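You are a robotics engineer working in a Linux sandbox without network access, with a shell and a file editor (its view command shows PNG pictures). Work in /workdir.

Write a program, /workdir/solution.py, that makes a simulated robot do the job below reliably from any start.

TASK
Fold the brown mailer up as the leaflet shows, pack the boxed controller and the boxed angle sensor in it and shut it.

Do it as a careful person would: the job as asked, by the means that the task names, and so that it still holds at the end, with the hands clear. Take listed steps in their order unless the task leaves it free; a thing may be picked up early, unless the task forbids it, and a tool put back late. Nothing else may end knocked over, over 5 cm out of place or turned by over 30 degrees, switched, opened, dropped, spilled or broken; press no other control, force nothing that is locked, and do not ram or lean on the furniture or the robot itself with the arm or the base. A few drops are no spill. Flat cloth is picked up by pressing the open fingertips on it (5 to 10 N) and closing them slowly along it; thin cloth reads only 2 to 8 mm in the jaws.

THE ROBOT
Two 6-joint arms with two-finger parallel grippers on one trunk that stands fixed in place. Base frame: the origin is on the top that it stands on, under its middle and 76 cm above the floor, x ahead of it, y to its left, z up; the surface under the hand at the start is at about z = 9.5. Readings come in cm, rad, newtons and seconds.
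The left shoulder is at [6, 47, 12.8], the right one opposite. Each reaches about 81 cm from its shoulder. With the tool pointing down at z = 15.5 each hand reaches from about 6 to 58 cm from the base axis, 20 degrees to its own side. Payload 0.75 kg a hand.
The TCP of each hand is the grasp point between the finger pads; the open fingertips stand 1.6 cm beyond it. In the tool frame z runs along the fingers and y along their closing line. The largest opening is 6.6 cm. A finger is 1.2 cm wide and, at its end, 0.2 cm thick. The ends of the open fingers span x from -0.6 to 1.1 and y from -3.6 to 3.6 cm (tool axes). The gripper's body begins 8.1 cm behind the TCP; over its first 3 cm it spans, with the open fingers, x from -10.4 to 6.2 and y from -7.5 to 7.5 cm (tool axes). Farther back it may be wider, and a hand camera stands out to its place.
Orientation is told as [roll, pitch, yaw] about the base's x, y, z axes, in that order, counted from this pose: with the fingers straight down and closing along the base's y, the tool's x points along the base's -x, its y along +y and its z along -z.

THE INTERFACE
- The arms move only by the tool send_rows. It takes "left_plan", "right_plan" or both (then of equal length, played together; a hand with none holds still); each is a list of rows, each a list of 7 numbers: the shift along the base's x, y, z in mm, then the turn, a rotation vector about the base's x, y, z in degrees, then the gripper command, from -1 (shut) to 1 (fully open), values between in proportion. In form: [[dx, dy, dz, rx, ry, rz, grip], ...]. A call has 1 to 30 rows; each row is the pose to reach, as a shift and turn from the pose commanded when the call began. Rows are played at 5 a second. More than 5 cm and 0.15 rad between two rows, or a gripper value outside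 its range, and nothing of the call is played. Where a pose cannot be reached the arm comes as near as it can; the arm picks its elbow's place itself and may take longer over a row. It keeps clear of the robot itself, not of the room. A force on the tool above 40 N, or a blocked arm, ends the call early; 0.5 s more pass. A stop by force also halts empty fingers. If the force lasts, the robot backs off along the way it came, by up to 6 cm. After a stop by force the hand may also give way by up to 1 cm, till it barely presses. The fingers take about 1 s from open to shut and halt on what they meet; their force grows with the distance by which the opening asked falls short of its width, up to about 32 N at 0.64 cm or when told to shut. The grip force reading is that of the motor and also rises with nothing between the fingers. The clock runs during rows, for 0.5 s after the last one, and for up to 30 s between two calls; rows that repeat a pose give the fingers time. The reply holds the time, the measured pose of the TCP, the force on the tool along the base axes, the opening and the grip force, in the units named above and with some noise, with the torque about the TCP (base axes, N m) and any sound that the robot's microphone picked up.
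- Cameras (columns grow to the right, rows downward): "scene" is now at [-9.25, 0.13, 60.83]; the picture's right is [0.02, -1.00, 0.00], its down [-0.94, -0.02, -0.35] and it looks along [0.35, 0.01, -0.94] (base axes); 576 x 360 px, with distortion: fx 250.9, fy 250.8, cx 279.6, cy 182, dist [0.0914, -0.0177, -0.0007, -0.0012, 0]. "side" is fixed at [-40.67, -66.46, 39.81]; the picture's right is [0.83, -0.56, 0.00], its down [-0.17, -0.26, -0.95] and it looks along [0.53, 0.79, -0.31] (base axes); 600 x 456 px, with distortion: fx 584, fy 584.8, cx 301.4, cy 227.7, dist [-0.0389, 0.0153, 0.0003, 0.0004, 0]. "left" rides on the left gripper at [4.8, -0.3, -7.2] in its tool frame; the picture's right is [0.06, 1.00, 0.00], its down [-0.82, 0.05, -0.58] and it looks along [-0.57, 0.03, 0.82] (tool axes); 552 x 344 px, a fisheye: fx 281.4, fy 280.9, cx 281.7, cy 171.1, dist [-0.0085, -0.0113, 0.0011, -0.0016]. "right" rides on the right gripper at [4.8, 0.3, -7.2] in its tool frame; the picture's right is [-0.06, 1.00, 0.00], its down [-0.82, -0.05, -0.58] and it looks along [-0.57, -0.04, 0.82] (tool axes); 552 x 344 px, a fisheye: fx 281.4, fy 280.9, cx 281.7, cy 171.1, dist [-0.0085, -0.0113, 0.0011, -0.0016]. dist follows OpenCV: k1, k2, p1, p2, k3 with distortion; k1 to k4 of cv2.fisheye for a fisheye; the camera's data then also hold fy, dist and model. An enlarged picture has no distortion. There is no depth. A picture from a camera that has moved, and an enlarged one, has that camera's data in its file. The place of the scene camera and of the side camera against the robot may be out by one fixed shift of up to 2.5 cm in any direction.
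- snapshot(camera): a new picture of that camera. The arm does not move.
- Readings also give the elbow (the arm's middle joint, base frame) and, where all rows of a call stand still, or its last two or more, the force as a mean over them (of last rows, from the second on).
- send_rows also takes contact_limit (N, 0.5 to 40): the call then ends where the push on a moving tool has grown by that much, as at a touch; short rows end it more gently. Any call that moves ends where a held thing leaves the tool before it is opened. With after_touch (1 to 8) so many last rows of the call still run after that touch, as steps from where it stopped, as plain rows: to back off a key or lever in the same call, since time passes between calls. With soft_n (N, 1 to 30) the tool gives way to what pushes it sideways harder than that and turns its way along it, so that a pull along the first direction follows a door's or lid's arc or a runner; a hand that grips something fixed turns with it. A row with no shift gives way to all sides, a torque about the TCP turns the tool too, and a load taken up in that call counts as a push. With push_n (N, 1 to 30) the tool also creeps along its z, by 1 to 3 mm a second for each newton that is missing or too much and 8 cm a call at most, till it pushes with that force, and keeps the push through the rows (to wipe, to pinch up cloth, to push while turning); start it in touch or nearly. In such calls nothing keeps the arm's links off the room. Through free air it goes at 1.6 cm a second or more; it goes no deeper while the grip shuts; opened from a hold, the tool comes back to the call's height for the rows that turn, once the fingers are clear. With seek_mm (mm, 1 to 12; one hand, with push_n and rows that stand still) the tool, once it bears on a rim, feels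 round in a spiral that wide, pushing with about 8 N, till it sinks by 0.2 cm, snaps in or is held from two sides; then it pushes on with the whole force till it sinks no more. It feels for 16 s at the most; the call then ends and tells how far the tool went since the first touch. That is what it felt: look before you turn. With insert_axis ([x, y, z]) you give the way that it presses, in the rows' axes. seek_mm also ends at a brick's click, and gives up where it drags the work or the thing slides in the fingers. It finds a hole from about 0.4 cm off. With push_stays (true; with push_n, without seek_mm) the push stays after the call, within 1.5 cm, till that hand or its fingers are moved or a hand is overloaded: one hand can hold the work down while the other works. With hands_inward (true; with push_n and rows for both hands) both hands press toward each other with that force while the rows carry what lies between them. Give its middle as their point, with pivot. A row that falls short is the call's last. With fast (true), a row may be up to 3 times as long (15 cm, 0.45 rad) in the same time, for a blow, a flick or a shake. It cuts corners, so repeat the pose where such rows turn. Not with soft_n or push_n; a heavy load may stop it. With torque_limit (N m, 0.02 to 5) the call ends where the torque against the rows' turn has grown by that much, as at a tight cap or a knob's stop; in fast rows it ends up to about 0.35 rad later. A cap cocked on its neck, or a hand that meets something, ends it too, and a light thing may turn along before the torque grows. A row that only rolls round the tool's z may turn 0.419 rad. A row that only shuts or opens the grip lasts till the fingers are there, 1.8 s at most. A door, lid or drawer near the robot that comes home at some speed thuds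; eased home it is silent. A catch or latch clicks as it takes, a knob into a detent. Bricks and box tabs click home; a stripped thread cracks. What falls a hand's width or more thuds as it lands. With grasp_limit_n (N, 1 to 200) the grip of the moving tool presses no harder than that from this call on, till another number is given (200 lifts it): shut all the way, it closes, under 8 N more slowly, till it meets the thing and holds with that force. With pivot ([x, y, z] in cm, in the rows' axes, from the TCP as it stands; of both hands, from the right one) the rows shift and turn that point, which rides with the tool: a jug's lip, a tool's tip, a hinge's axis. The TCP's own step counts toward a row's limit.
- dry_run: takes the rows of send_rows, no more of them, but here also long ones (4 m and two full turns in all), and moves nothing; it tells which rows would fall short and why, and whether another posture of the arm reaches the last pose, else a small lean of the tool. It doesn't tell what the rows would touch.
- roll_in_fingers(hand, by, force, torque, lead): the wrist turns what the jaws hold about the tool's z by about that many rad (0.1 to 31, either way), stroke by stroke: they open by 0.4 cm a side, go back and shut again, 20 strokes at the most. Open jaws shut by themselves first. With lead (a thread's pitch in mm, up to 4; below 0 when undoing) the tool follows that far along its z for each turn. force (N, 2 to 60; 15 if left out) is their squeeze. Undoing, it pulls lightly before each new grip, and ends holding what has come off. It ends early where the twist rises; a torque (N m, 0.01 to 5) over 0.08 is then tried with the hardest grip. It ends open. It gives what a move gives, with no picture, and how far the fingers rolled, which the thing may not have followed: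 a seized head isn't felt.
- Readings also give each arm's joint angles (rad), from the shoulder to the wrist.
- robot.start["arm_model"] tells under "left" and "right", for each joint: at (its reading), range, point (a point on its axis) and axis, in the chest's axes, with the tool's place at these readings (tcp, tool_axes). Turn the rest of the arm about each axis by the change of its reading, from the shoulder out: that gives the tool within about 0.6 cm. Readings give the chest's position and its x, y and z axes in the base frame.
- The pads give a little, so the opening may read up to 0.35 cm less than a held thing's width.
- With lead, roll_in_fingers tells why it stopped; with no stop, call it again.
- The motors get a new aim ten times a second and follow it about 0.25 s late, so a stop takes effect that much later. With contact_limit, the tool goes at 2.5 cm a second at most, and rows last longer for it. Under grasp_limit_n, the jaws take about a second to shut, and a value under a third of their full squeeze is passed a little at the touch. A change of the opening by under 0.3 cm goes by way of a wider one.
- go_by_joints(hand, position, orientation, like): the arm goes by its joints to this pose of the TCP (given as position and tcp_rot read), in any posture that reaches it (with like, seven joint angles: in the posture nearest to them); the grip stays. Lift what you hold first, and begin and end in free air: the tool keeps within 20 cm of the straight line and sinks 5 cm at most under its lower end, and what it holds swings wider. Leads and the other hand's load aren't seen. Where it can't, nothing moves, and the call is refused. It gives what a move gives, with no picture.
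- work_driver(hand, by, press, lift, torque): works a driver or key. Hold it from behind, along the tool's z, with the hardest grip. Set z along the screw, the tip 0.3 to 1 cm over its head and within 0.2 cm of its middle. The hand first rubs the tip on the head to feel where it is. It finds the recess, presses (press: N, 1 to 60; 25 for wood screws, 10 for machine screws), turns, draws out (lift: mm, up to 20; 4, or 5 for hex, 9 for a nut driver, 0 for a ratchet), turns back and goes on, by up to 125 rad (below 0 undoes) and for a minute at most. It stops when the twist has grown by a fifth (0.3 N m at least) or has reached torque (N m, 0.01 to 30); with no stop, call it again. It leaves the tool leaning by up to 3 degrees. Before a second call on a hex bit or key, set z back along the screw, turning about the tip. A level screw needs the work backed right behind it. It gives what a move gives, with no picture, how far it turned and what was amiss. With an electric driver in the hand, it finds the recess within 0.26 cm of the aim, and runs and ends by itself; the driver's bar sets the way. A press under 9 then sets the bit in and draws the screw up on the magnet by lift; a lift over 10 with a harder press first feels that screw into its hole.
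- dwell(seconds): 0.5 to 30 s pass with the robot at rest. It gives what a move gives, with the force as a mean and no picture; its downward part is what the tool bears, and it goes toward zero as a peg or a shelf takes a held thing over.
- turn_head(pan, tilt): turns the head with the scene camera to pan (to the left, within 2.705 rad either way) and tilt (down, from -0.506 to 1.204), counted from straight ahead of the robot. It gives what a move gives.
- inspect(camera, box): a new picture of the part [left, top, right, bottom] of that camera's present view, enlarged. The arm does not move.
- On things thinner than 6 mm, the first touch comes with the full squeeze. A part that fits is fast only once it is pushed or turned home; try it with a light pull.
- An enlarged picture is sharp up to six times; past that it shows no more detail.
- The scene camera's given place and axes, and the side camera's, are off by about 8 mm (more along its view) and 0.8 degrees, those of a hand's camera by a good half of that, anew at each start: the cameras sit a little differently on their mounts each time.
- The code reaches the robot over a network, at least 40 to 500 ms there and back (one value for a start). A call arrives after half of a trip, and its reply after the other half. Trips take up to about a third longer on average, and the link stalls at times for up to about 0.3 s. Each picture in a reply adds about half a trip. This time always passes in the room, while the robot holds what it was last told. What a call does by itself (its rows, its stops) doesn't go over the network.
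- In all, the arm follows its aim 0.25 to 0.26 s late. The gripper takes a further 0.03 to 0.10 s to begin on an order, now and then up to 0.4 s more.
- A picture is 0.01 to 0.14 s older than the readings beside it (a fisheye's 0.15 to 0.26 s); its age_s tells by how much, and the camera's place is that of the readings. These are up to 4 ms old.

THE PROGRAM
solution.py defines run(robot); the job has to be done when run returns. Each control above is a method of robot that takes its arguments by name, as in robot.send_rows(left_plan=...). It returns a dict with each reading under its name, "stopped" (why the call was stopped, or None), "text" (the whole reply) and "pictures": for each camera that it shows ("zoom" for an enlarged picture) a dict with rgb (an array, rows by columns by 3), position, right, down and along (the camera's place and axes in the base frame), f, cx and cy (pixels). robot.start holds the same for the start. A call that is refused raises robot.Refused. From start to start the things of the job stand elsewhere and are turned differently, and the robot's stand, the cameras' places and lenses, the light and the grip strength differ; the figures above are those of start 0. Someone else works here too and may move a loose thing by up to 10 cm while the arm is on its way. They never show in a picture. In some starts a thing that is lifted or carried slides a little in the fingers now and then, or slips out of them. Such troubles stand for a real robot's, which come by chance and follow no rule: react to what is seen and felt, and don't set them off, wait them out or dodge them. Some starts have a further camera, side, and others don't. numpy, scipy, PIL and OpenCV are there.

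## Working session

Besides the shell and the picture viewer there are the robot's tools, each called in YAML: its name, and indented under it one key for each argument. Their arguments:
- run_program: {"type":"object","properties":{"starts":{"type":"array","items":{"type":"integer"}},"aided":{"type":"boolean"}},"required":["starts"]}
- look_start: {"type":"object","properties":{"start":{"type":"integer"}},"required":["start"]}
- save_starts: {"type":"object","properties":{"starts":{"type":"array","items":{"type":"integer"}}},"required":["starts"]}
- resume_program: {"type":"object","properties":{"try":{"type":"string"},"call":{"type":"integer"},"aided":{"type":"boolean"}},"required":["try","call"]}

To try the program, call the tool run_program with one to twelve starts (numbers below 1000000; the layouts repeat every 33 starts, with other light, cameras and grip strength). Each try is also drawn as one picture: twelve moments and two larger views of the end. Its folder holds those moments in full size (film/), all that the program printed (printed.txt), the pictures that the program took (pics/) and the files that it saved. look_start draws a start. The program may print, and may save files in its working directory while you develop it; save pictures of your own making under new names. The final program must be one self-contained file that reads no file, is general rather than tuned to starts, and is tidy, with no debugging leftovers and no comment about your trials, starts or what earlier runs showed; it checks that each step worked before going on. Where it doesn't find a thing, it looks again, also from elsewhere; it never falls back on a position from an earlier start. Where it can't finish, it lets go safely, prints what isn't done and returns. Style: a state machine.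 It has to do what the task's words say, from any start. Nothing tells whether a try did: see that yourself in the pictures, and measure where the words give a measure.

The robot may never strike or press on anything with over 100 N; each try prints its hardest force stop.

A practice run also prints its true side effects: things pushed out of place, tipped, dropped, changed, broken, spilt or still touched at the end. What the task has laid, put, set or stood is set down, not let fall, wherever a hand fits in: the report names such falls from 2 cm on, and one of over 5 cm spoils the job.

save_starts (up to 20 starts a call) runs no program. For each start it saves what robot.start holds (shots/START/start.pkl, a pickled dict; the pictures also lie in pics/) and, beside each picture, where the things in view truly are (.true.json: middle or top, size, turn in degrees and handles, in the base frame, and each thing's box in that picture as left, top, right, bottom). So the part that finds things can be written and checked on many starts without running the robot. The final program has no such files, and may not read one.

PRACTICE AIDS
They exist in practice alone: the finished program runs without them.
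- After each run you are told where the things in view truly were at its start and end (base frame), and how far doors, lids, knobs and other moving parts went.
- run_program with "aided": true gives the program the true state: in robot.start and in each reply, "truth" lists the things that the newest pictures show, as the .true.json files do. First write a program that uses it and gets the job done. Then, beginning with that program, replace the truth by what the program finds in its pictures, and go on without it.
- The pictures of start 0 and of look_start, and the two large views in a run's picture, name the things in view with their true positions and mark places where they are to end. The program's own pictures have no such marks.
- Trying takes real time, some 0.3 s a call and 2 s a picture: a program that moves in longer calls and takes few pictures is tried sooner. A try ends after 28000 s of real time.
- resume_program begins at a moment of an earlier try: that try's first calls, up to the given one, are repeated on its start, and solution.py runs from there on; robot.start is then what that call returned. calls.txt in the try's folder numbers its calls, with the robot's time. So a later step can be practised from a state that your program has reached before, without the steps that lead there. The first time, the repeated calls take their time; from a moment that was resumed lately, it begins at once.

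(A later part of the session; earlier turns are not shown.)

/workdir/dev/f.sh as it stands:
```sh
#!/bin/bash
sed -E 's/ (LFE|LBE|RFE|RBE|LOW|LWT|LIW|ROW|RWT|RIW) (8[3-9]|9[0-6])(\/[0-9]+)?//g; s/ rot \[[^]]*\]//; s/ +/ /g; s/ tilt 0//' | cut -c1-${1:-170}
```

```bash
cd /workdir && cat src/g_shut.py src/z_run.py src/d_eyes.py dev/devtail.py
```

```text
    # ---- shutting

    def turn_to_pack(self):
        self.park('right')
        self.take_hold('left', 'tuck flap', 0, -1)
        self.slide((12, 17, 150), (12, 17, 20), lift=0.4)
        self.look(loose={'back wall': 4, 'lid': 5, 'tuck flap': 5})
        self.side = 'right'
        return 'fold_wing'

    def wing_pose(self, angle, behind):
        """One fingertip on the outer face of the wing in hand, folded by that angle; the other that far behind the lid."""
        s, axes = SIDES[self.side], self.mailer.frames()['lid'][0]
        u, w = WING_HINGE + 3.2 * cos(angle) + 0.35 * sin(angle), 3.2 * sin(angle) - 0.1 * cos(angle)
        tip = self.mailer.on('lid', s * u, LID_HINGE + 4.4, (w - behind) / 2)
        return Pose(tip, tool_axes(axes @ vec(-s * sin(53), -cos(53), 0), Z), max(0, w + behind))

    def fold_wing(self):
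        """The left hand turns a wing to the right one, which sweeps it round and pinches its crease."""
        name = f'{self.side} lid wing'
        self.slide(*([(10, 18, 0), (7.5, 18, -58)] if self.side == 'right' else [(10, 18, -30), (13, 18, 108)]), lift=0.4)
        self.look(loose={'back wall': 4, 'lid': 5, 'tuck flap': 5})
        self.note_hold('left', 'tuck flap')
        start = self.wing_pose(-22, 1.3)
        self.approach('right', start.back(5))
        self.hands.move(right=[start.back(5), start])
        path = [self.wing_pose(angle, np.interp(angle, (110, 160), (1.3, 0.1))) for angle in np.r_[-10:171:15]]
        self.hands.move(speed=0.7, free=False, hold=3, right=path + [self.wing_pose(174, 0.1)])
        SHOW('pinched')
        PEEK(self, 'pinched', 'scene', 'right')
        self.hands.move(speed=0.7, free=False, right=path[:5:-1] + [self.wing_pose(70, 1.3).back(5)])
        self.mailer = self.mailer.folded({name: 90})
        self.look(loose={name: 12, 'lid': 4, 'back wall': 4}, hands=['right'])
        self.park('right')
        if self.side == 'right':
            self.side = 'left'
            return 'fold_wing'
        return 'fold_tuck'

    def fold_tuck(self):
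        self.slide((14, 14.5, 168), lift=0.4)
        self.look(loose={'back wall': 4, 'lid': 5, 'tuck flap': 5})
        self.note_hold('left', 'tuck flap')
        pressed = self.mailer.placed(*self.mailer.origin[:2], self.mailer.yaw, -0.15)
        self.carry([pressed.folded({'tuck flap': angle}) for angle in np.r_[0:97:4]])
        SHOW('tuck', 'left')
        PEEK(self, 'tuck', 'scene')
        self.carry([pressed.folded({'tuck flap': angle}) for angle in np.r_[92:51:-4]])
        self.let_go()
        self.look(loose={'back wall': 4, 'lid': 6, 'tuck flap': 12})
        return 'shut_lid'

    def leant(self, lid, tuck):
        """The mailer with its lid that far from upright and its tuck folded that far."""
        return self.mailer.folded({'lid': lid + 90 - self.mailer.fold['back wall'], 'tuck flap': tuck})

    def spanning(self, front, tilt, opening):
        """The pose with one fingertip at a point and the other toward the back wall, raised by that angle."""
        line = self.mailer.along(0, cos(tilt), sin(tilt))
        return Pose(front + opening / 2 * line, tool_axes(self.mailer.along(0, sin(tilt), -cos(tilt)), self.mailer.along(-1, 0)), opening)

    def astride(self, lid, tuck, gap=0.0):
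        """The hand astride the tuck's crease: one fingertip on the tuck, the other on the lid or `gap` behind it."""
        mailer = self.leant(lid, tuck)
        front, normal = mailer.on('tuck flap', 0, TUCK_HINGE + np.interp(lid, (57, 72), (3.5, 2.2)), -0.1), mailer.frames()['lid'][0][:, 2]
        span = (mailer.on('lid', 0, LID_HINGE, -0.1) - front) @ normal / (mailer.along(0, cos(14), sin(14)) @ normal)
        return self.spanning(front, 14, min(OPEN, span + gap))

    def shut_lid(self):
        """The left hand leans the lid over and leads the tuck in behind the front wall; the right one backs the mailer."""
        def backstop():
            return Pose(self.mailer.on('back wall', 0, HALF_DEPTH + 5, -0.1), tool_axes(slant(92, 41), X), SHUT)

        def bearing(lid, reach, tilt):
            tip = self.leant(lid, 0).on('lid', 0, LID_HINGE + reach, -0.1)
            return self.spanning(tip - OPEN * self.mailer.along(0, cos(tilt), sin(tilt)), tilt, OPEN)

        rest = self.mailer.fold['lid'] + self.mailer.fold['back wall'] - 90
        first = self.mailer.fold['tuck flap'] - 20
        self.approach('left', self.astride(rest, first, 3))
        self.look()
        self.hands.move(left=[self.astride(rest, first, 3).shifted(2 * Z), self.astride(rest, first, 3)])
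        path = [self.astride(rest, tuck, gap) for tuck, gap in zip(np.linspace(first, 88, 6), np.linspace(3, 1.5, 6))]
        self.hands.move(speed=0.6, free=False, left=path + [self.astride(*step) for step in ((10, 91, 0.6), (20, 93, 0.1), (30, 94))])
        self.approach('right', backstop().back(4))
        self.hands.move(right=[backstop().back(4), backstop().back(1.5)])
        self.hands.move(speed=0.5, free=False, right=backstop())
        self.mailer = self.mailer.folded({'back wall': 88})
        SHOW('backed')
        PEEK(self, 'backed', 'scene', 'left')
        self.hands.move(speed=0.4, free=False, hold=1, left=[self.astride(*step) for step in ((34, 103), (38, 112), (43, 119))])
        SHOW('leant')
        PEEK(self, 'leant', 'scene', 'left')
        self.hands.move(speed=0.4, free=False, hold=1, left=[self.astride(*step) for step in ((48, 119), (54, 119), (60, 116), (66, 111), (72, 106))])
        SHOW('entered')
        PEEK(self, 'entered', 'scene', 'left')
        self.hands.move(speed=0.5, free=False, left=[bearing(76, 5.5, 7), bearing(81, 5.8, 2)])
        self.hands.move(right=backstop().back(6))
        self.hands.move(speed=0.5, free=False, hold=1, left=[bearing(lid, 6, 0) for lid in (84, 90, 94)])
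        SHOW('shut', 'left')
        PEEK(self, 'shut', 'scene', 'left')
        self.hands.move(speed=1, free=False, left=bearing(90, 6, 0).back(6))
        self.mailer = self.mailer.folded({'lid': 90, 'tuck flap': 90})
        PEEK(self, 'free', 'scene', 'left')
        self.hands.take(self.robot.dwell(seconds=10))
        PEEK(self, 'later', 'scene', 'left')
        return 'done'

def run(robot):
    job, state = Job(robot), 'wake'
    while state != 'done':
        state = getattr(job, state)()
# ---------------------------------------------------------------- seeing and calibrating

JOINT_SPREAD = np.radians([1.6, 0.9, 0.9, 2.5, 2.0, 2.5])


class Eyes:
    """Takes pictures, corrects their cameras' places, and finds the mailer in them."""

    def __init__(self, robot, hands):
        self.robot, self.hands = robot, hands
        self.scene = None
        self.scene_fix = (np.zeros(3), np.zeros(3))
        self.mount = {hand: np.zeros(6) for hand in HANDS}

    def snapshot(self, camera):
        return View(self.robot.snapshot(camera=camera)['pictures'][camera])

    def wide(self):
        self.scene = self.snapshot('scene')
        return self.scene.moved(*self.scene_fix)

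    def close(self, points):
        """An enlarged part of the scene camera's view that holds these points."""
        pixels = self.scene.moved(*self.scene_fix).project(points)
        low, high = np.maximum(pixels.min(0) - 14, 0), np.minimum(pixels.max(0) + 14, self.scene.size)
        box = [int(v) for v in (*low, *high)]
        return View(self.robot.inspect(camera='scene', box=box)['pictures']['zoom']).moved(*self.scene_fix)

    def mounted(self, hand, view, joints, zero, mount):
        (tcp, axes), (true_tcp, true_axes) = forward(hand, joints), forward(hand, joints + zero)
        view = view.moved(axes @ mount[:3], axes @ mount[3:])
        return view.moved(true_tcp - tcp, turn_vector(true_axes @ axes.T), tcp)

    def from_hand(self, hand):
        arm = self.hands[hand]
        return self.mounted(hand, self.snapshot(hand), arm.joints, arm.zero, self.mount[hand])

    def place_camera(self, mailer, view, pivot, starts):
        """Where a camera must be to see the flat blank as it does: the view, its covariance, and the agreement."""
        results = []
        for start in starts:
            first = view.moved(np.zeros(3), start, pivot)
            x, covariance, agree, share = fit(lambda x: (mailer, [first.moved(x[:3], x[3:], pivot)]),
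                                              [1.2] * 3 + [4] * 3, (3, 2.2, 1.5, 1, 0.6, 0.4, 0.3))
            results.append((first.moved(x[:3], x[3:], pivot), covariance, agree, share))
        return max(results, key=lambda result: result[2])

    def solve(self, mailer, scene, shots, shifts):
        """Finds each arm's joint zeros and each camera's true place from pictures of the blank lying still."""
        given_scene, placed_scene = scene

        def unpack(x):
            return x[:3] * [1, 1, 0], x[2] * Z, {hand: x[3 + 12 * i:15 + 12 * i] for i, hand in enumerate(HANDS)}

        def difference(a, b, pivot):
            rotation = a.axes @ b.axes.T
            return np.r_[a.position + rotation @ (pivot - b.position) - pivot, turn_vector(rotation)]

        def misfit(x):
            shift, spin, arms = unpack(x)
            terms = [difference(placed_scene.moved(shift, spin, mailer.origin), given_scene, given_scene.position)
                     / [1.2, 1.2, 1.2, 0.8, 0.8, 0.8]]
            for hand, own in arms.items():
                known = len(shifts[hand]) > 0
                terms += [own[:6] / JOINT_SPREAD, own[9:] / 0.45,
                          (own[6:9] - np.median(shifts[hand], 0)) / 0.07 if known else own[6:9] / 0.4]
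            for hand, joints, given, placed, pivot, weight in shots:
                expected = self.mounted(hand, given, joints, arms[hand][:6], arms[hand][6:])
                terms.append(weight @ difference(placed.moved(shift, spin, mailer.origin), expected, pivot))
                terms.append((forward(hand, joints + arms[hand][:6])[0] - forward(hand, joints)[0]) / 0.8)
            return np.concatenate(terms)

        result = least_squares(misfit, np.zeros(27), loss='soft_l1', f_scale=2, x_scale='jac')
        shift, spin, arms = unpack(result.x)
        for hand, own in arms.items():
            self.hands[hand].calibrate(own[:6])
            self.mount[hand] = own[6:]
        fix = difference(placed_scene.moved(shift, spin, mailer.origin), given_scene, given_scene.position)
        self.scene_fix = (fix[:3], fix[3:])
        return Mailer(mailer.origin + shift, mailer.yaw + spin[2])

    def refine(self, mailer, views, loose, held):
        names = [name for name in mailer.fold if name in loose or 'top' not in name]

        def build(x):
            trial = copy.copy(mailer)
            trial.origin, trial.axes = mailer.origin + x[:3], turn(x[3:6]) @ mailer.axes
            trial.fold = {**mailer.fold, **{name: mailer.fold[name] + d for name, d in zip(names, x[6:])}}
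            return trial, views

        spread = [1.5, 1.5, 0.4 if held else 0.02, *[3 if held else 0.1] * 2, 8] + [loose.get(name, 1.5) for name in names]
        x, covariance, agree, share = fit(build, spread, (2.2, 1.6, 1.0, 0.6, 0.4, 0.3))
        found = build(x)[0]
        return found, agree, share

    def look(self, mailer, loose=None, hands=(), held=False):
        """The mailer as it now is, given how it was expected; `loose` tells by how much which folds may be off."""
        loose = loose or {}
        if not held:
            mailer = Mailer(mailer.origin, mailer.yaw).folded(mailer.fold)
        views = [self.from_hand(hand) for hand in hands]
        for attempt in range(2):
            frames = stacked_frames(mailer)
            close = self.close(apply(frames[0][EDGE_PANEL], EDGE_POINT) + frames[1][EDGE_PANEL])
            found, agree, share = self.refine(mailer, views + [close], loose, held)
            for name in (name for name in loose if loose[name] > 9 and share < 0.85):
                starts = [found.folded({name: mailer.fold[name] + k * loose[name]}) for k in (-1.5, 1.2)]
                found, agree, share = max([(found, agree, share)] + [self.refine(start, views + [close], loose, held) for start in starts],
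                                          key=lambda result: result[2])
            if share > 0.6 and agree > 40:
                return found
            mailer = search(mailer, self.wide(), 14, 50)
        raise Failed('the mailer is not to be made out in the pictures')



# ======== development harness (not part of the final program)
import pickle, glob, os, time, traceback
np.set_printoptions(precision=2, suppress=True, linewidth=170)
class Tap:
    def __init__(s, r): s.r = r; s.start = r.start; s.Refused = r.Refused; s.t = r.start['time_s']; s.truth = {}; s.n = 0; s.f = open('log.txt', 'w'); s.note(r.start)
    def note(s, rep):
        s.t = rep['time_s'] + s.__dict__.get('dt', 0) if 'time_s' in rep else s.t
        if rep.get('truth') and rep.get('pictures'): s.truth.update({t['name']: dict(t, t=s.n) for t in rep['truth'] if 'boxed' in t['name'] or 'mailer' in t['name']})
        ex = [l for l in rep.get('text', '').split('\n') if l and not l.startswith(('left_', 'right_', 'time_s', 'chest', 'head', 'left joints', 'right joints', 'stops so'))]
        if ex and 'left_position' in rep: s.say('TEXT', ex)
    def say(s, *a): print('%.0f #%d' % (s.t, s.n), *a, file=s.f, flush=True)
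    def __getattr__(s, k):
        def f(**a):
            s.n += 1; rep = getattr(s.r, k)(**a); s.note(rep); return rep
        return f
def short(n): return ''.join(w[0] for w in n.split()).upper() + ('i' if 'wing' in n else '')
def compare(tap, m, tag, since=0):
    T = {k: v for k, v in tap.truth.items() if v['t'] > since}; t = T.get('brown mailer')
    o = 'at %s yaw %.1f' % (m.origin, m.yaw) + (' err %s %.1f tilt %s' % (m.origin - t['centre'], wrap(m.yaw - t['yaw']), t['tilt']) if t else '')
    for n, a in m.fold.items():
        b = T.get('brown mailer ' + n, {}).get('now')
        if abs(a) > 4 or (b is not None and abs(b) > 4): o += ' %s %.0f' % (short(n), a) + ('' if b is None else '/%.0f' % b)
    tap.say(tag, o)
def run(robot):
    tap = Tap(robot); job, state = Job(tap), 'wake'; S = {}; t0 = time.time(); G = globals(); os.makedirs('looks', exist_ok=True)
    def pack(): return copy.deepcopy((state, tap.n, {k: v for k, v in job.__dict__.items() if k not in ('robot', 'hands', 'eyes')}, job.hands.arms, {k: v for k, v in job.eyes.__dict__.items() if k not in ('robot', 'hands') and not callable(v)}))
    class P(pickle.Pickler):
        def reducer_override(s, o): return (dict, ([('__c', type(o).__name__), ('d', {k: v for k, v in o.__dict__.items() if k != 'layers'})],)) if type(o).__name__ in ('Mailer', 'Arm', 'Pose', 'View') else NotImplemented
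    def thaw(o):
        if isinstance(o, dict) and '__c' in o: x = object.__new__(G[o['__c']]); x.__dict__.update(thaw(o['d'])); return x
        return {k: thaw(v) for k, v in o.items()} if isinstance(o, dict) else type(o)(thaw(v) for v in o) if isinstance(o, (list, tuple)) else o
    if tap.t > 0.2:
        S = pickle.load(open(RESUME(robot) if callable(RESUME) else '/workdir/runs/%s/state.pkl' % RESUME.split('@')[0], 'rb')); k = min(S, key=lambda k: abs(k - tap.t) if callable(RESUME) else abs(S[k][1] - int(RESUME.split('@')[1]))); S = {a: thaw(b) for a, b in S.items() if a <= k}
        state, tap.n, a, arms, e = copy.deepcopy(S[k]); job.__dict__.update(a); job.hands.arms.update(arms); job.hands.holder = job.hold and job.hold[0]; job.eyes.__dict__.update(e); state = STATE or state
        tap.say('resumed', k, state); tap.t = k if not callable(RESUME) else tap.t; tap.dt = tap.t - robot.start['time_s']
    G['SAY'] = tap.say
    def show(tag, *hs):
        for h in hs or HANDS:
            a = job.hands[h]; tap.say(' ', tag, h[0], 'tip', a.pose.tip, 'err', a.pose.tip - a.aim.tip, 'rot', turn_vector(a.pose.axes @ a.aim.axes.T), 'F', a.force, 'w', a.width)
    G['SHOW'] = show
    refine = job.eyes.refine
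    def refined(m, views, *a, **k):
        r = refine(m, views, *a, **k); compare(tap, r[0], '  look %d %.2f' % r[1:3], tap.n - len(views) - 1)
        P(open('looks/%03d.pkl' % tap.n, 'wb')).dump(dict(prior=m, views=views, args=a, found=r[0], truth={k: v for k, v in tap.truth.items() if v['t'] >= tap.n - len(views)})); return r
    job.eyes.refine = refined
    try:
        while state != 'done' and (state != STOP):
            S[tap.t] = pack(); tap.say('STATE', state)
            if hasattr(type(robot), 'keep'): robot.keep(tap.t, state)
            state = job.step(state) if hasattr(job, 'step') else getattr(job, state)()
        S[tap.t] = pack(); tap.say('END', state, 'cpu %.0f' % (time.time() - t0))
        if hasattr(type(robot), 'keep'): robot.keep(tap.t, state)
    except Exception:
        tb = traceback.format_exc().splitlines(); m = 'EXC %s | %s' % (tb[-1], ' > '.join(l.split('line ')[1].replace(', in ', ':') for l in tb if l.startswith('  File'))); tap.say(m); hasattr(type(robot), 'keep') or print(m)
    finally:
        P(open('state.pkl', 'wb')).dump(S); tap.f.close()
def PEEK(job, tag, *cams):
    tap = job.robot; n = tap.n
    for c in cams or ('scene',): tap.snapshot(camera=c)
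    T = {k: v for k, v in tap.truth.items() if v['t'] > n}; t = T.get('brown mailer')
    tap.say('  PEEK', tag, t and (t['centre'], t['yaw'], t['tilt']), ' '.join('%s %.0f' % (short(k[13:]), v['now']) for k, v in T.items() if 'now' in v and abs(v['now']) > 3))
```

```bash
cd /workdir && cat src/b_vision.py && cat runs/053*/log.txt | dev/f.sh 200
```

```text
# ---------------------------------------------------------------- pictures

DARK = np.log(85)


class View:
    """A picture with its camera's lens and place."""

    def __init__(self, picture):
        self.position = np.array(picture['position'], float)
        self.axes = Rotation.from_matrix(np.array([picture[k] for k in ('right', 'down', 'along')], float).T).as_matrix()
        self.focal = vec(picture['f'], picture.get('fy', picture['f']))
        self.centre = vec(picture['cx'], picture['cy'])
        self.fisheye = picture.get('model') == 'fisheye'
        self.dist = np.array(picture.get('dist', np.zeros(5)), float)
        self.rgb = np.asarray(picture['rgb'])
        self.size = vec(*self.rgb.shape[1::-1])
        red, _, blue = np.moveaxis(np.log(cv2.GaussianBlur(self.rgb.astype(np.float32), (0, 0), 0.6) + 10), 2, 0)
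        self.layers = np.dstack([red - blue, blue, red])

    def project(self, points):
        local = (points - self.position) @ self.axes
        k = self.dist
        if self.fisheye:
            radius = np.hypot(local[..., 0], local[..., 1]) + 1e-9
            angle = np.minimum(np.arctan2(radius, local[..., 2]), 1.4)
            flat = local[..., :2] * (angle * np.polyval([*k[::-1], 1], angle ** 2) / radius)[..., None]
        else:
            flat = local[..., :2] / np.maximum(local[..., 2:], 1e-3)
            x, y = flat[..., 0], flat[..., 1]
            r2 = np.minimum(x * x + y * y, 3)
            scale = np.polyval([k[4], k[1], k[0], 1], r2)
            flat = np.stack([x * scale + 2 * k[2] * x * y + k[3] * (r2 + 2 * x * x),
                             y * scale + 2 * k[3] * x * y + k[2] * (r2 + 2 * y * y)], -1)
        return flat * self.focal + self.centre

    def inside(self, pixels, margin=2):
        return ((pixels > margin) & (pixels < self.size - 1 - margin)).all(-1)

    def sample(self, pixels):
        """Warmth (log red over blue), log blue and log red at a grid of pixels."""
        return cv2.remap(self.layers, pixels.astype(np.float32), None, cv2.INTER_LINEAR, borderMode=cv2.BORDER_REPLICATE)

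    def moved(self, shift, rotation_vector, about=None):
        other = copy.copy(self)
        about = self.position if about is None else about
        rotation = turn(rotation_vector)
        other.position, other.axes = about + shift + rotation @ (self.position - about), rotation @ self.axes
        return other


def make_edges(spacing=0.35):
    """Points along the rim of each panel, with the rim's direction, its outward normal and whether it is a crease."""
    rows = []
    for index, (name, (parent, pivot, axis, outline)) in enumerate(PANELS.items()):
        corners = np.array(outline, float)
        hinges = [(vec(*p), vec(*a), np.array(o) @ vec(*a)) for n, (up, p, a, o) in PANELS.items() if up == name]
        for a, b in zip(corners, np.roll(corners, -1, 0)):
            tangent = unit(b - a)
            normal = vec(tangent[1], -tangent[0])
            normal *= np.sign(normal @ (a - corners.mean(0)))
            if parent and abs(tangent @ axis) > 0.999 and abs((a - pivot) @ normal) < 1e-6:
                continue
            count = max(1, round(np.linalg.norm(b - a) / spacing))
            for t in (np.arange(count) + 0.5) / count:
                p = a + t * (b - a)
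                crease = any(abs(tangent @ d) > 0.999 and abs((p - q) @ normal) < 1e-6 and span.min() < p @ d < span.max()
                             for q, d, span in hinges)
                if name != 'front wall' or abs(p[0]) > 1.3:
                    rows.append((index, *p, 0, *tangent, 0, *normal, 0, crease))
    rows = np.array(rows)
    return rows[:, 0].astype(int), rows[:, 1:4], rows[:, 4:7], rows[:, 7:10], rows[:, 10] > 0


def make_bounds():
    """For each panel, the lines that bound it, as rows (a, b, c) with a u + b v + c < 0 inside."""
    bounds = []
    for _, _, _, outline in PANELS.values():
        corners = np.array(outline, float)
        normals = unit(np.roll(corners, -1, 0) - corners) @ [[0, -1], [1, 0]]
        normals *= np.sign(((corners - corners.mean(0)) * normals).sum(1))[:, None]
        bounds.append(np.c_[normals, -(normals * corners).sum(1)])
    return bounds


EDGE_PANEL, EDGE_POINT, EDGE_TANGENT, EDGE_NORMAL, EDGE_CREASE = make_edges()
BOUNDS = make_bounds()


def stacked_frames(mailer):
    frames = mailer.frames()
    return np.array([frames[n][0] for n in NAMES]), np.array([frames[n][1] for n in NAMES])


def apply(axes, vectors):
    return np.einsum('nij,nj->ni', axes, vectors)


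def first_hit(frames, eye, points):
    """How far along each line from the eye (0) through a point (1) the first card lies; infinite if none does."""
    nearest = np.full(len(points), np.inf)
    for axes, origin, bounds in zip(*frames, BOUNDS):
        start, ray = (eye - origin) @ axes, (points - eye) @ axes
        t = -start[2] / np.where(abs(ray[:, 2]) < 1e-9, 1e-9, ray[:, 2])
        hit = ((start[:2] + t[:, None] * ray[:, :2]) @ bounds[:, :2].T + bounds[:, 2]).max(1) < 0.02
        nearest = np.where(hit & (t > 0) & (t < nearest), t, nearest)
    return nearest


class Outline:
    """The mailer's edges that a view should show, and where the picture has them."""

    def __init__(self, mailer, view, reach):
        frames = stacked_frames(mailer)
        axes = frames[0][EDGE_PANEL]
        points = apply(axes, EDGE_POINT) + frames[1][EDGE_PANEL]
        tangent, normal = apply(axes, EDGE_TANGENT), apply(axes, EDGE_NORMAL)
        distance = np.linalg.norm(points - view.position, axis=1)
        ray = (points - view.position) / distance[:, None]
        across = unit(np.cross(ray, tangent))
        across *= np.where((across * normal).sum(1) < 0, -1, 1)[:, None]
        seen = (1 - first_hit(frames, view.position, points)) * distance < 0.3
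        seen &= view.inside(view.project(points)) & (abs((ray * tangent).sum(1)) < 0.9)
        clear = np.ones(len(points), bool)
        for gap in (0.12, 0.3, 0.55):
            clear &= np.isinf(first_hit(frames, view.position, points + gap * across))
        keep = seen & clear
        self.panel = EDGE_PANEL[keep]
        face = np.sign((axes[:, :, 2] * across).sum(1))[:, None]
        self.local = (EDGE_POINT + face * CARD / 2 * Z)[keep]
        points = self.points(frames)
        pixels = view.project(points)
        step = (view.project(points + 0.05 * across[keep]) - pixels) / 0.05
        self.normal = unit(view.project(points + 0.05 * tangent[keep]) - pixels) @ [[0, -1], [1, 0]]
        self.normal *= np.sign((self.normal * step).sum(1))[:, None]
        self.scale = (self.normal * step).sum(1)
        self.target, self.weight, self.plain = pixels, np.zeros(len(pixels)), np.zeros(len(pixels))
        if len(pixels):
            self.search(view, pixels, reach)

    def points(self, frames):
        return apply(frames[0][self.panel], self.local) + frames[1][self.panel]

    def search(self, view, pixels, reach):
        """Finds the step from warm card to a paler, greyer ground along each edge's normal."""
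        pitch = np.maximum(0.6, 0.06 * self.scale)
        count = int(np.ceil((reach * self.scale / pitch).max())) + 6
        steps = np.arange(-count, count + 1)
        grid = pixels[:, None] + (pitch[:, None] * steps)[..., None] * self.normal[:, None]
        warmth, blue, red = np.moveaxis(view.sample(grid), 2, 0)

        def mean(values, first, last):
            return sum(np.roll(values, -k, 1) for k in range(first, last + 1)) / (last - first + 1)

        offset = pitch[:, None] * steps / self.scale[:, None]
        score = np.minimum(mean(warmth, -5, -2) - mean(warmth, 2, 5), 0.45)
        score *= (mean(blue, 2, 5) > mean(blue, -5, -2) - 0.15) & (abs(steps) < count - 5) & view.inside(grid, 4)
        slope = np.roll(blue - warmth, -1, 1) - np.roll(blue - warmth, 1, 1)
        merit = (score > 0.22) * (score + 0.4 * np.clip(slope, 0, 0.6)) * np.maximum(0, 1 - 0.5 * (offset / reach) ** 2)
        rows, best = np.arange(len(pixels))[:, None], merit.argmax(1)[:, None]
        around = np.clip(best + np.arange(-2, 5), 0, 2 * count)
        rise = np.roll(np.exp(blue), -1, 1) - np.roll(np.exp(blue), 1, 1)
        pull = np.maximum(rise[rows, around], 1) ** 2
        found = (steps[around] * pull).sum(1) / pull.sum(1)
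        self.target = pixels + (pitch * found)[:, None] * self.normal
        self.weight = (merit[rows, best][:, 0] > 0.15) * 1.0
        self.plain = np.maximum(self.weight, np.minimum(red[:, count - 5], red[:, count + 5]) > DARK)

    def misfit(self, frames, view):
        """How far (cm) each edge lies from where the picture has it."""
        return ((view.project(self.points(frames)) - self.target) * self.normal).sum(1) / self.scale


def fit(build, spread, reaches=(1.6, 1.0, 0.6, 0.4, 0.3, 0.3)):
    """Finds the changes x, expected within `spread`, for which the mailer and the views of build(x) agree best.

    Gives x, its covariance, the number of edge points that agree and their share of those in plain view."""
    spread = np.array(spread, float)
    x = np.zeros(len(spread))
    for reach in reaches:
        mailer, views = build(x)
        outlines = [Outline(mailer, view, reach) for view in views]

        def misfit(x):
            mailer, views = build(x)
            frames = stacked_frames(mailer)
            return np.concatenate([o.misfit(frames, v) for o, v in zip(outlines, views)])

        error = misfit(x)
        slopes = np.array([(misfit(x + 0.01 * d) - error) / 0.01 for d in np.eye(len(x))]).T
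        found = np.concatenate([o.weight for o in outlines])
        step = np.zeros(len(x))
        for width in (1.0, 0.5, 0.35, 0.25):
            weight = found / (1 + ((error + slopes @ step) / (width * reach)) ** 2) ** 2 / 0.15 ** 2
            normal = (slopes.T * weight) @ slopes + np.diag(spread ** -2)
            step = -np.linalg.solve(normal, (slopes.T * weight) @ error + x / spread ** 2)
        x = x + step
    agree = int((found * (abs(error + slopes @ step) < 0.12)).sum())
    return x, np.linalg.inv(normal), agree, agree / max(1, sum(o.plain.sum() for o in outlines))


def search(mailer, view, shift, swing):
    """The mailer, moved by up to `shift` and turned by up to `swing` to where it covers most card in a whole view."""
    warmth, _, red = np.moveaxis(view.layers, 2, 0)
    warmth = warmth - np.median(warmth[red > DARK])
    card = np.where((warmth > 0.25) & (warmth < 1.1), 1, np.where(red > DARK, -1, 0)).astype(np.float32)
    card = cv2.GaussianBlur(card, (0, 0), 1.5)
    frames, outline = stacked_frames(mailer), ~EDGE_CREASE & (np.arange(len(EDGE_CREASE)) % 4 == 0)
    points = (apply(frames[0][EDGE_PANEL], EDGE_POINT - 0.9 * EDGE_NORMAL) + frames[1][EDGE_PANEL])[outline]
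    steps = np.arange(-shift, shift + 0.1, 1.0)
    shifts = np.array([(x, y, 0) for x in steps for y in steps])
    best = (-np.inf,)
    for angle in np.arange(-swing, swing + 0.1, 5):
        pixels = view.project((points - mailer.origin) @ turn(angle * Z).T + mailer.origin + shifts[:, None])
        scores = cv2.remap(card, pixels.astype(np.float32), None, cv2.INTER_LINEAR).mean(1)
        best = max(best, (scores.max() - 1e-4 * abs(angle), angle, scores.argmax()))
    found = Mailer(mailer.origin + shifts[best[2]], mailer.yaw + best[1])
    return found.folded(mailer.fold)


def finger_outline():
    """Points and directions along the silhouette of the open fingertips, in the tool's axes."""
    lines = (((1.45, 4.6, -1), (0.92, 3.45, 1.64)), ((0.92, 3.3, 1.64), (-0.08, 3.3, 1.65)), ((-0.08, 3.3, 1.65), (-0.54, 3.3, -1)))
    rows = [(vec(1, s, 1) * (vec(*a) + t * (vec(*b) - a)), s * vec(1, s, 1) * unit(vec(*b) - a))
            for s in (1, -1) for a, b in lines for t in np.linspace(0.15, 0.85, 9)]
    return np.array([r[0] for r in rows]), np.array([r[1] for r in rows])


def mount_shift(view, tcp, axes):
    """How far (tool axes) a hand's camera sits from its given place, told from its own fingers; None if unclear."""
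    local, tangent = finger_outline()
    shift = np.zeros(3)

    def pixels(shift):
        return view.project(tcp + (local - shift) @ axes.T)

    for reach in (36, 24, 12, 6, 4):
        here = pixels(shift)
        normal = unit(pixels(shift - 0.05 * tangent) - here) @ [[0, 1], [-1, 0]]
        normal *= np.sign(normal[12, 0] * (view.centre[0] - here[12, 0]))
        steps = np.arange(-reach - 4, reach + 5)
        red = view.sample(here[:, None] + steps[:, None] * normal[:, None])[..., 2]
        rise = sum(np.roll(red, -k, 1) - np.roll(red, k, 1) for k in (1, 2, 3)) / 3
        merit = np.minimum(rise, 0.8) * (np.roll(red, 3, 1) < DARK + 0.2) * (abs(steps) <= reach) * (1 - 0.4 * (steps / reach) ** 2)
        rows, around = np.arange(len(here))[:, None], np.clip(merit.argmax(1)[:, None] + np.arange(-3, 4), 0, len(steps) - 1)
        pull = np.maximum((np.roll(np.exp(red), -1, 1) - np.roll(np.exp(red), 1, 1))[rows, around], 1) ** 2
        offset, clear = (steps[around] * pull).sum(1) / pull.sum(1), merit.max(1) > 0.3

        def misfit(shift):
            return np.r_[clear * (((pixels(shift) - here) * normal).sum(1) - offset), shift / 0.4]

        shift = least_squares(misfit, shift, loss='cauchy', f_scale=reach / 4).x
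    return shift if (clear & (abs(misfit(shift)[:-3]) < 2)).mean() > 0.75 else None


def table_edge(view):
    """The x of the table's near edge: the line along y at which the picture steps most to a brighter grey."""
    x, y = np.meshgrid(np.arange(-20, -2, 0.1), np.r_[-34:-8:0.5, 8:34:0.5])
    warmth, _, red = np.moveaxis(view.sample(view.project(np.stack([x, y, 0 * x], -1))), 2, 0)
    rise = abs(red[:, 8:] - red[:, :-8]) * (abs(warmth[:, 8:] - warmth[:, :-8]) < 0.15)
    return float(x[0, 4 + np.median(rise, 0).argmax()])

416 #0 TEXT ['2.89 times; it has an f, cx and cy of its own']
416 #208 resumed 423.3 turn_to_pack
423 #208 STATE turn_to_pack
430 #213 look 213 0.98 at [10.07 10.73 0.1 ] yaw 150.9 err [-0.03 0.33 0. ] -0.1 FW 87/88 BW 86
435 #215 hold l tip [ 7.39 5.29 18.35] err [0.39 0.07 0. ] F [ 0.3 -3. 0.5] w 0.14
443 #218 look 203 0.96 at [12.45 16.78 0.1 ] yaw 20.8 err [0.15 0.28 0. ] -0.2 FW 89 BW 84/85
443 #218 STATE fold_wing
448 #220 look 226 0.93 at [ 7.73 17.79 0.1 ] yaw -57.0 err [0.13 0.29 0. ] -0.0 FW 89 BW 84/85
448 #220 hold l tip [12.68 21.48 18.25] err [ 0.16 -0.02 -0.08] F [-0.7 2.5 6.9] w 0.14
460 #224 TEXT ['stopped in row 21 (right hand): the held thing left the tool; the commanded pose is now the measured one']
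461 #225 pinched l tip [12.53 21.67 18.5 ] err [0.01 0.17 0.17] F [-0.5 5.3 1. ] w 0.14
461 #225 pinched r tip [15.07 17.26 10.9 ] err [ 0.4 -0.15 0.18] F [ 4.3 2.6 -4. ] w 0.57
461 #227 PEEK pinched ([8.1, 18.0, 0.3], -56.0, 1) RLWi 172 FW 88 BW 85
466 #230 look 233 0.71 at [ 7.9 17.99 0.11] yaw -57.0 err [ 0. 0.39 -0.29] -0.0 tilt 2 FW 89 BW 87/85 RLWi 95/96
466 #230 look 249 0.76 at [ 7.9 18. 0.12] yaw -57.0 err [-0. 0.4 -0.28] 0.0 tilt 2 FW 89 BW 87/85 RLWi 95/96
466 #230 look 252 0.76 at [ 7.9 18. 0.12] yaw -57.0 err [-0. 0.4 -0.28] 0.0 tilt 2 FW 89 BW 87/85 RLWi 95/96
472 #232 STATE fold_wing
481 #235 look 105 0.95 at [14.07 18.46 0.1 ] yaw 108.1 err [ 0.07 0.16 -0.3 ] 0.1 tilt 2 FW 88 BW 85/85 RLWi 95/96
481 #235 hold l tip [ 7.56 15.77 18.34] err [ 0.02 -0.04 0.06] F [-0.3 -0.5 0.8] w 0.14
493 #239 pinched l tip [ 7.64 16.01 18.23] err [ 0.1 0.2 -0.04] F [-1.7 8.8 9.2] w 0.17
493 #239 pinched r tip [10.84 12.18 10.43] err [ 0.86 -0.63 -0.29] F [ -0.3 -17.8 2.1] w 0.64
493 #241 PEEK pinched ([15.1, 19.7, 1.0], 111.0, 7) LLWi 172 RLWi 96 FW 88 BW 85
498 #244 look 135 0.61 at [15.42 19.44 0.1 ] yaw 109.6 err [ 0.02 0.04 -1.1 ] 0.6 tilt 9 FW 88 BW 80/85 LLWi 109/93 RLWi 96/96
498 #244 look 132 0.61 at [15.43 19.45 0.1 ] yaw 109.7 err [ 0.03 0.05 -1.1 ] 0.7 tilt 9 FW 88 BW 80/85 LLWi 77/93 RLWi 96/96
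498 #244 look 136 0.61 at [15.43 19.44 0.1 ] yaw 109.6 err [ 0.03 0.04 -1.1 ] 0.6 tilt 9 FW 88 BW 80/85 LLWi 109/93 RLWi 96/96
504 #246 STATE fold_tuck
508 #248 look 134 0.82 at [13.61 14.33 0.1 ] yaw 167.9 err [ 0.31 0.33 -0.9 ] -1.1 tilt 7 FW 89 BW 83/85 LLWi 109/93 RLWi 96/96
508 #248 hold l tip [12.58 5.64 18.22] err [-0.12 -0.13 0.17] F [-2.4 -5.6 12.9] w 0.16
514 #249 tuck l tip [13.4 9.68 16.45] err [-0.05 -0.02 -0.01] F [-0.1 -0.5 2.9] w 0.16
514 #250 PEEK tuck ([12.8, 8.6, 0.6], 165.0, 5) TF 66 LLWi 93 RLWi 96 L 13 FW 88 BW 89
522 #254 look 190 0.97 at [12.85 10.51 0.1 ] yaw 166.9 err [0.05 0.31 0. ] -0.1 FW 87/88 BW 92 TF 33/32 LLWi 109/93 RLWi 96/96
522 #254 STATE shut_lid
525 #257 look 189 0.98 at [12.86 10.49 0.1 ] yaw 166.8 err [0.06 0.29 0. ] -0.2 FW 87/88 BW 92 TF 33/32 LLWi 109/93 RLWi 96/96
539 #263 backed l tip [13.28 11.75 13.32] err [0.14 0.07 0.21] F [ 0. -0.4 2.5] w 3.83
539 #263 backed r tip [12.38 5.01 4.9 ] err [ 0.61 -0.82 -0.2 ] F [-1.6 -7.3 2.3] w 0.0
539 #265 PEEK backed ([12.7, 9.9, 0.1], 168.0, 0) TF 42 LLWi 93 RLWi 96 L 47 FW 88 BW 91
543 #266 leant l tip [13.03 11.39 10.45] err [-0.01 0.14 0.04] F [0.2 0.7 3. ] w 3.71
543 #266 leant r tip [12.4 5.16 4.92] err [ 0.63 -0.67 -0.18] F [-0.4 -3.1 1.6] w 0.0
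543 #268 PEEK leant ([12.7, 10.0, 0.1], 169.0, 0) TF 32 LLWi 93 RLWi 96 L 65 FW 88 BW 91
547 #269 entered l tip [13.33 12.43 7.85] err [ 0. -0.05 0.26] F [-1.3 -1.6 0.9] w 4.22
547 #269 entered r tip [12.42 5.28 4.97] err [ 0.65 -0.55 -0.14] F [ 0.1 -2.2 1. ] w 0.0
547 #271 PEEK entered ([12.8, 10.0, 0.6], 169.0, 5) TF 32 LLWi 93 RLWi 96 L 84 FW 88 BW 91
552 #274 shut l tip [13.81 14.35 6.65] err [-0.01 -0.26 0.62] F [-0.9 -0.9 14.1] w 6.6
552 #276 PEEK shut ([13.5, 13.2, 0.1], 169.0, 0) TF 6 LLWi 93 RLWi 96 L 88 FW 87 BW 91
555 #279 PEEK free ([13.6, 13.5, 0.1], 169.0, 0) TF 20 LLWi 93 RLWi 96 L 52 FW 87 BW 91
566 #282 PEEK later ([13.6, 13.5, 0.1], 169.0, 0) TF 20 LLWi 93 RLWi 96 L 52 FW 87 BW 91
566 #282 END done cpu 163
```

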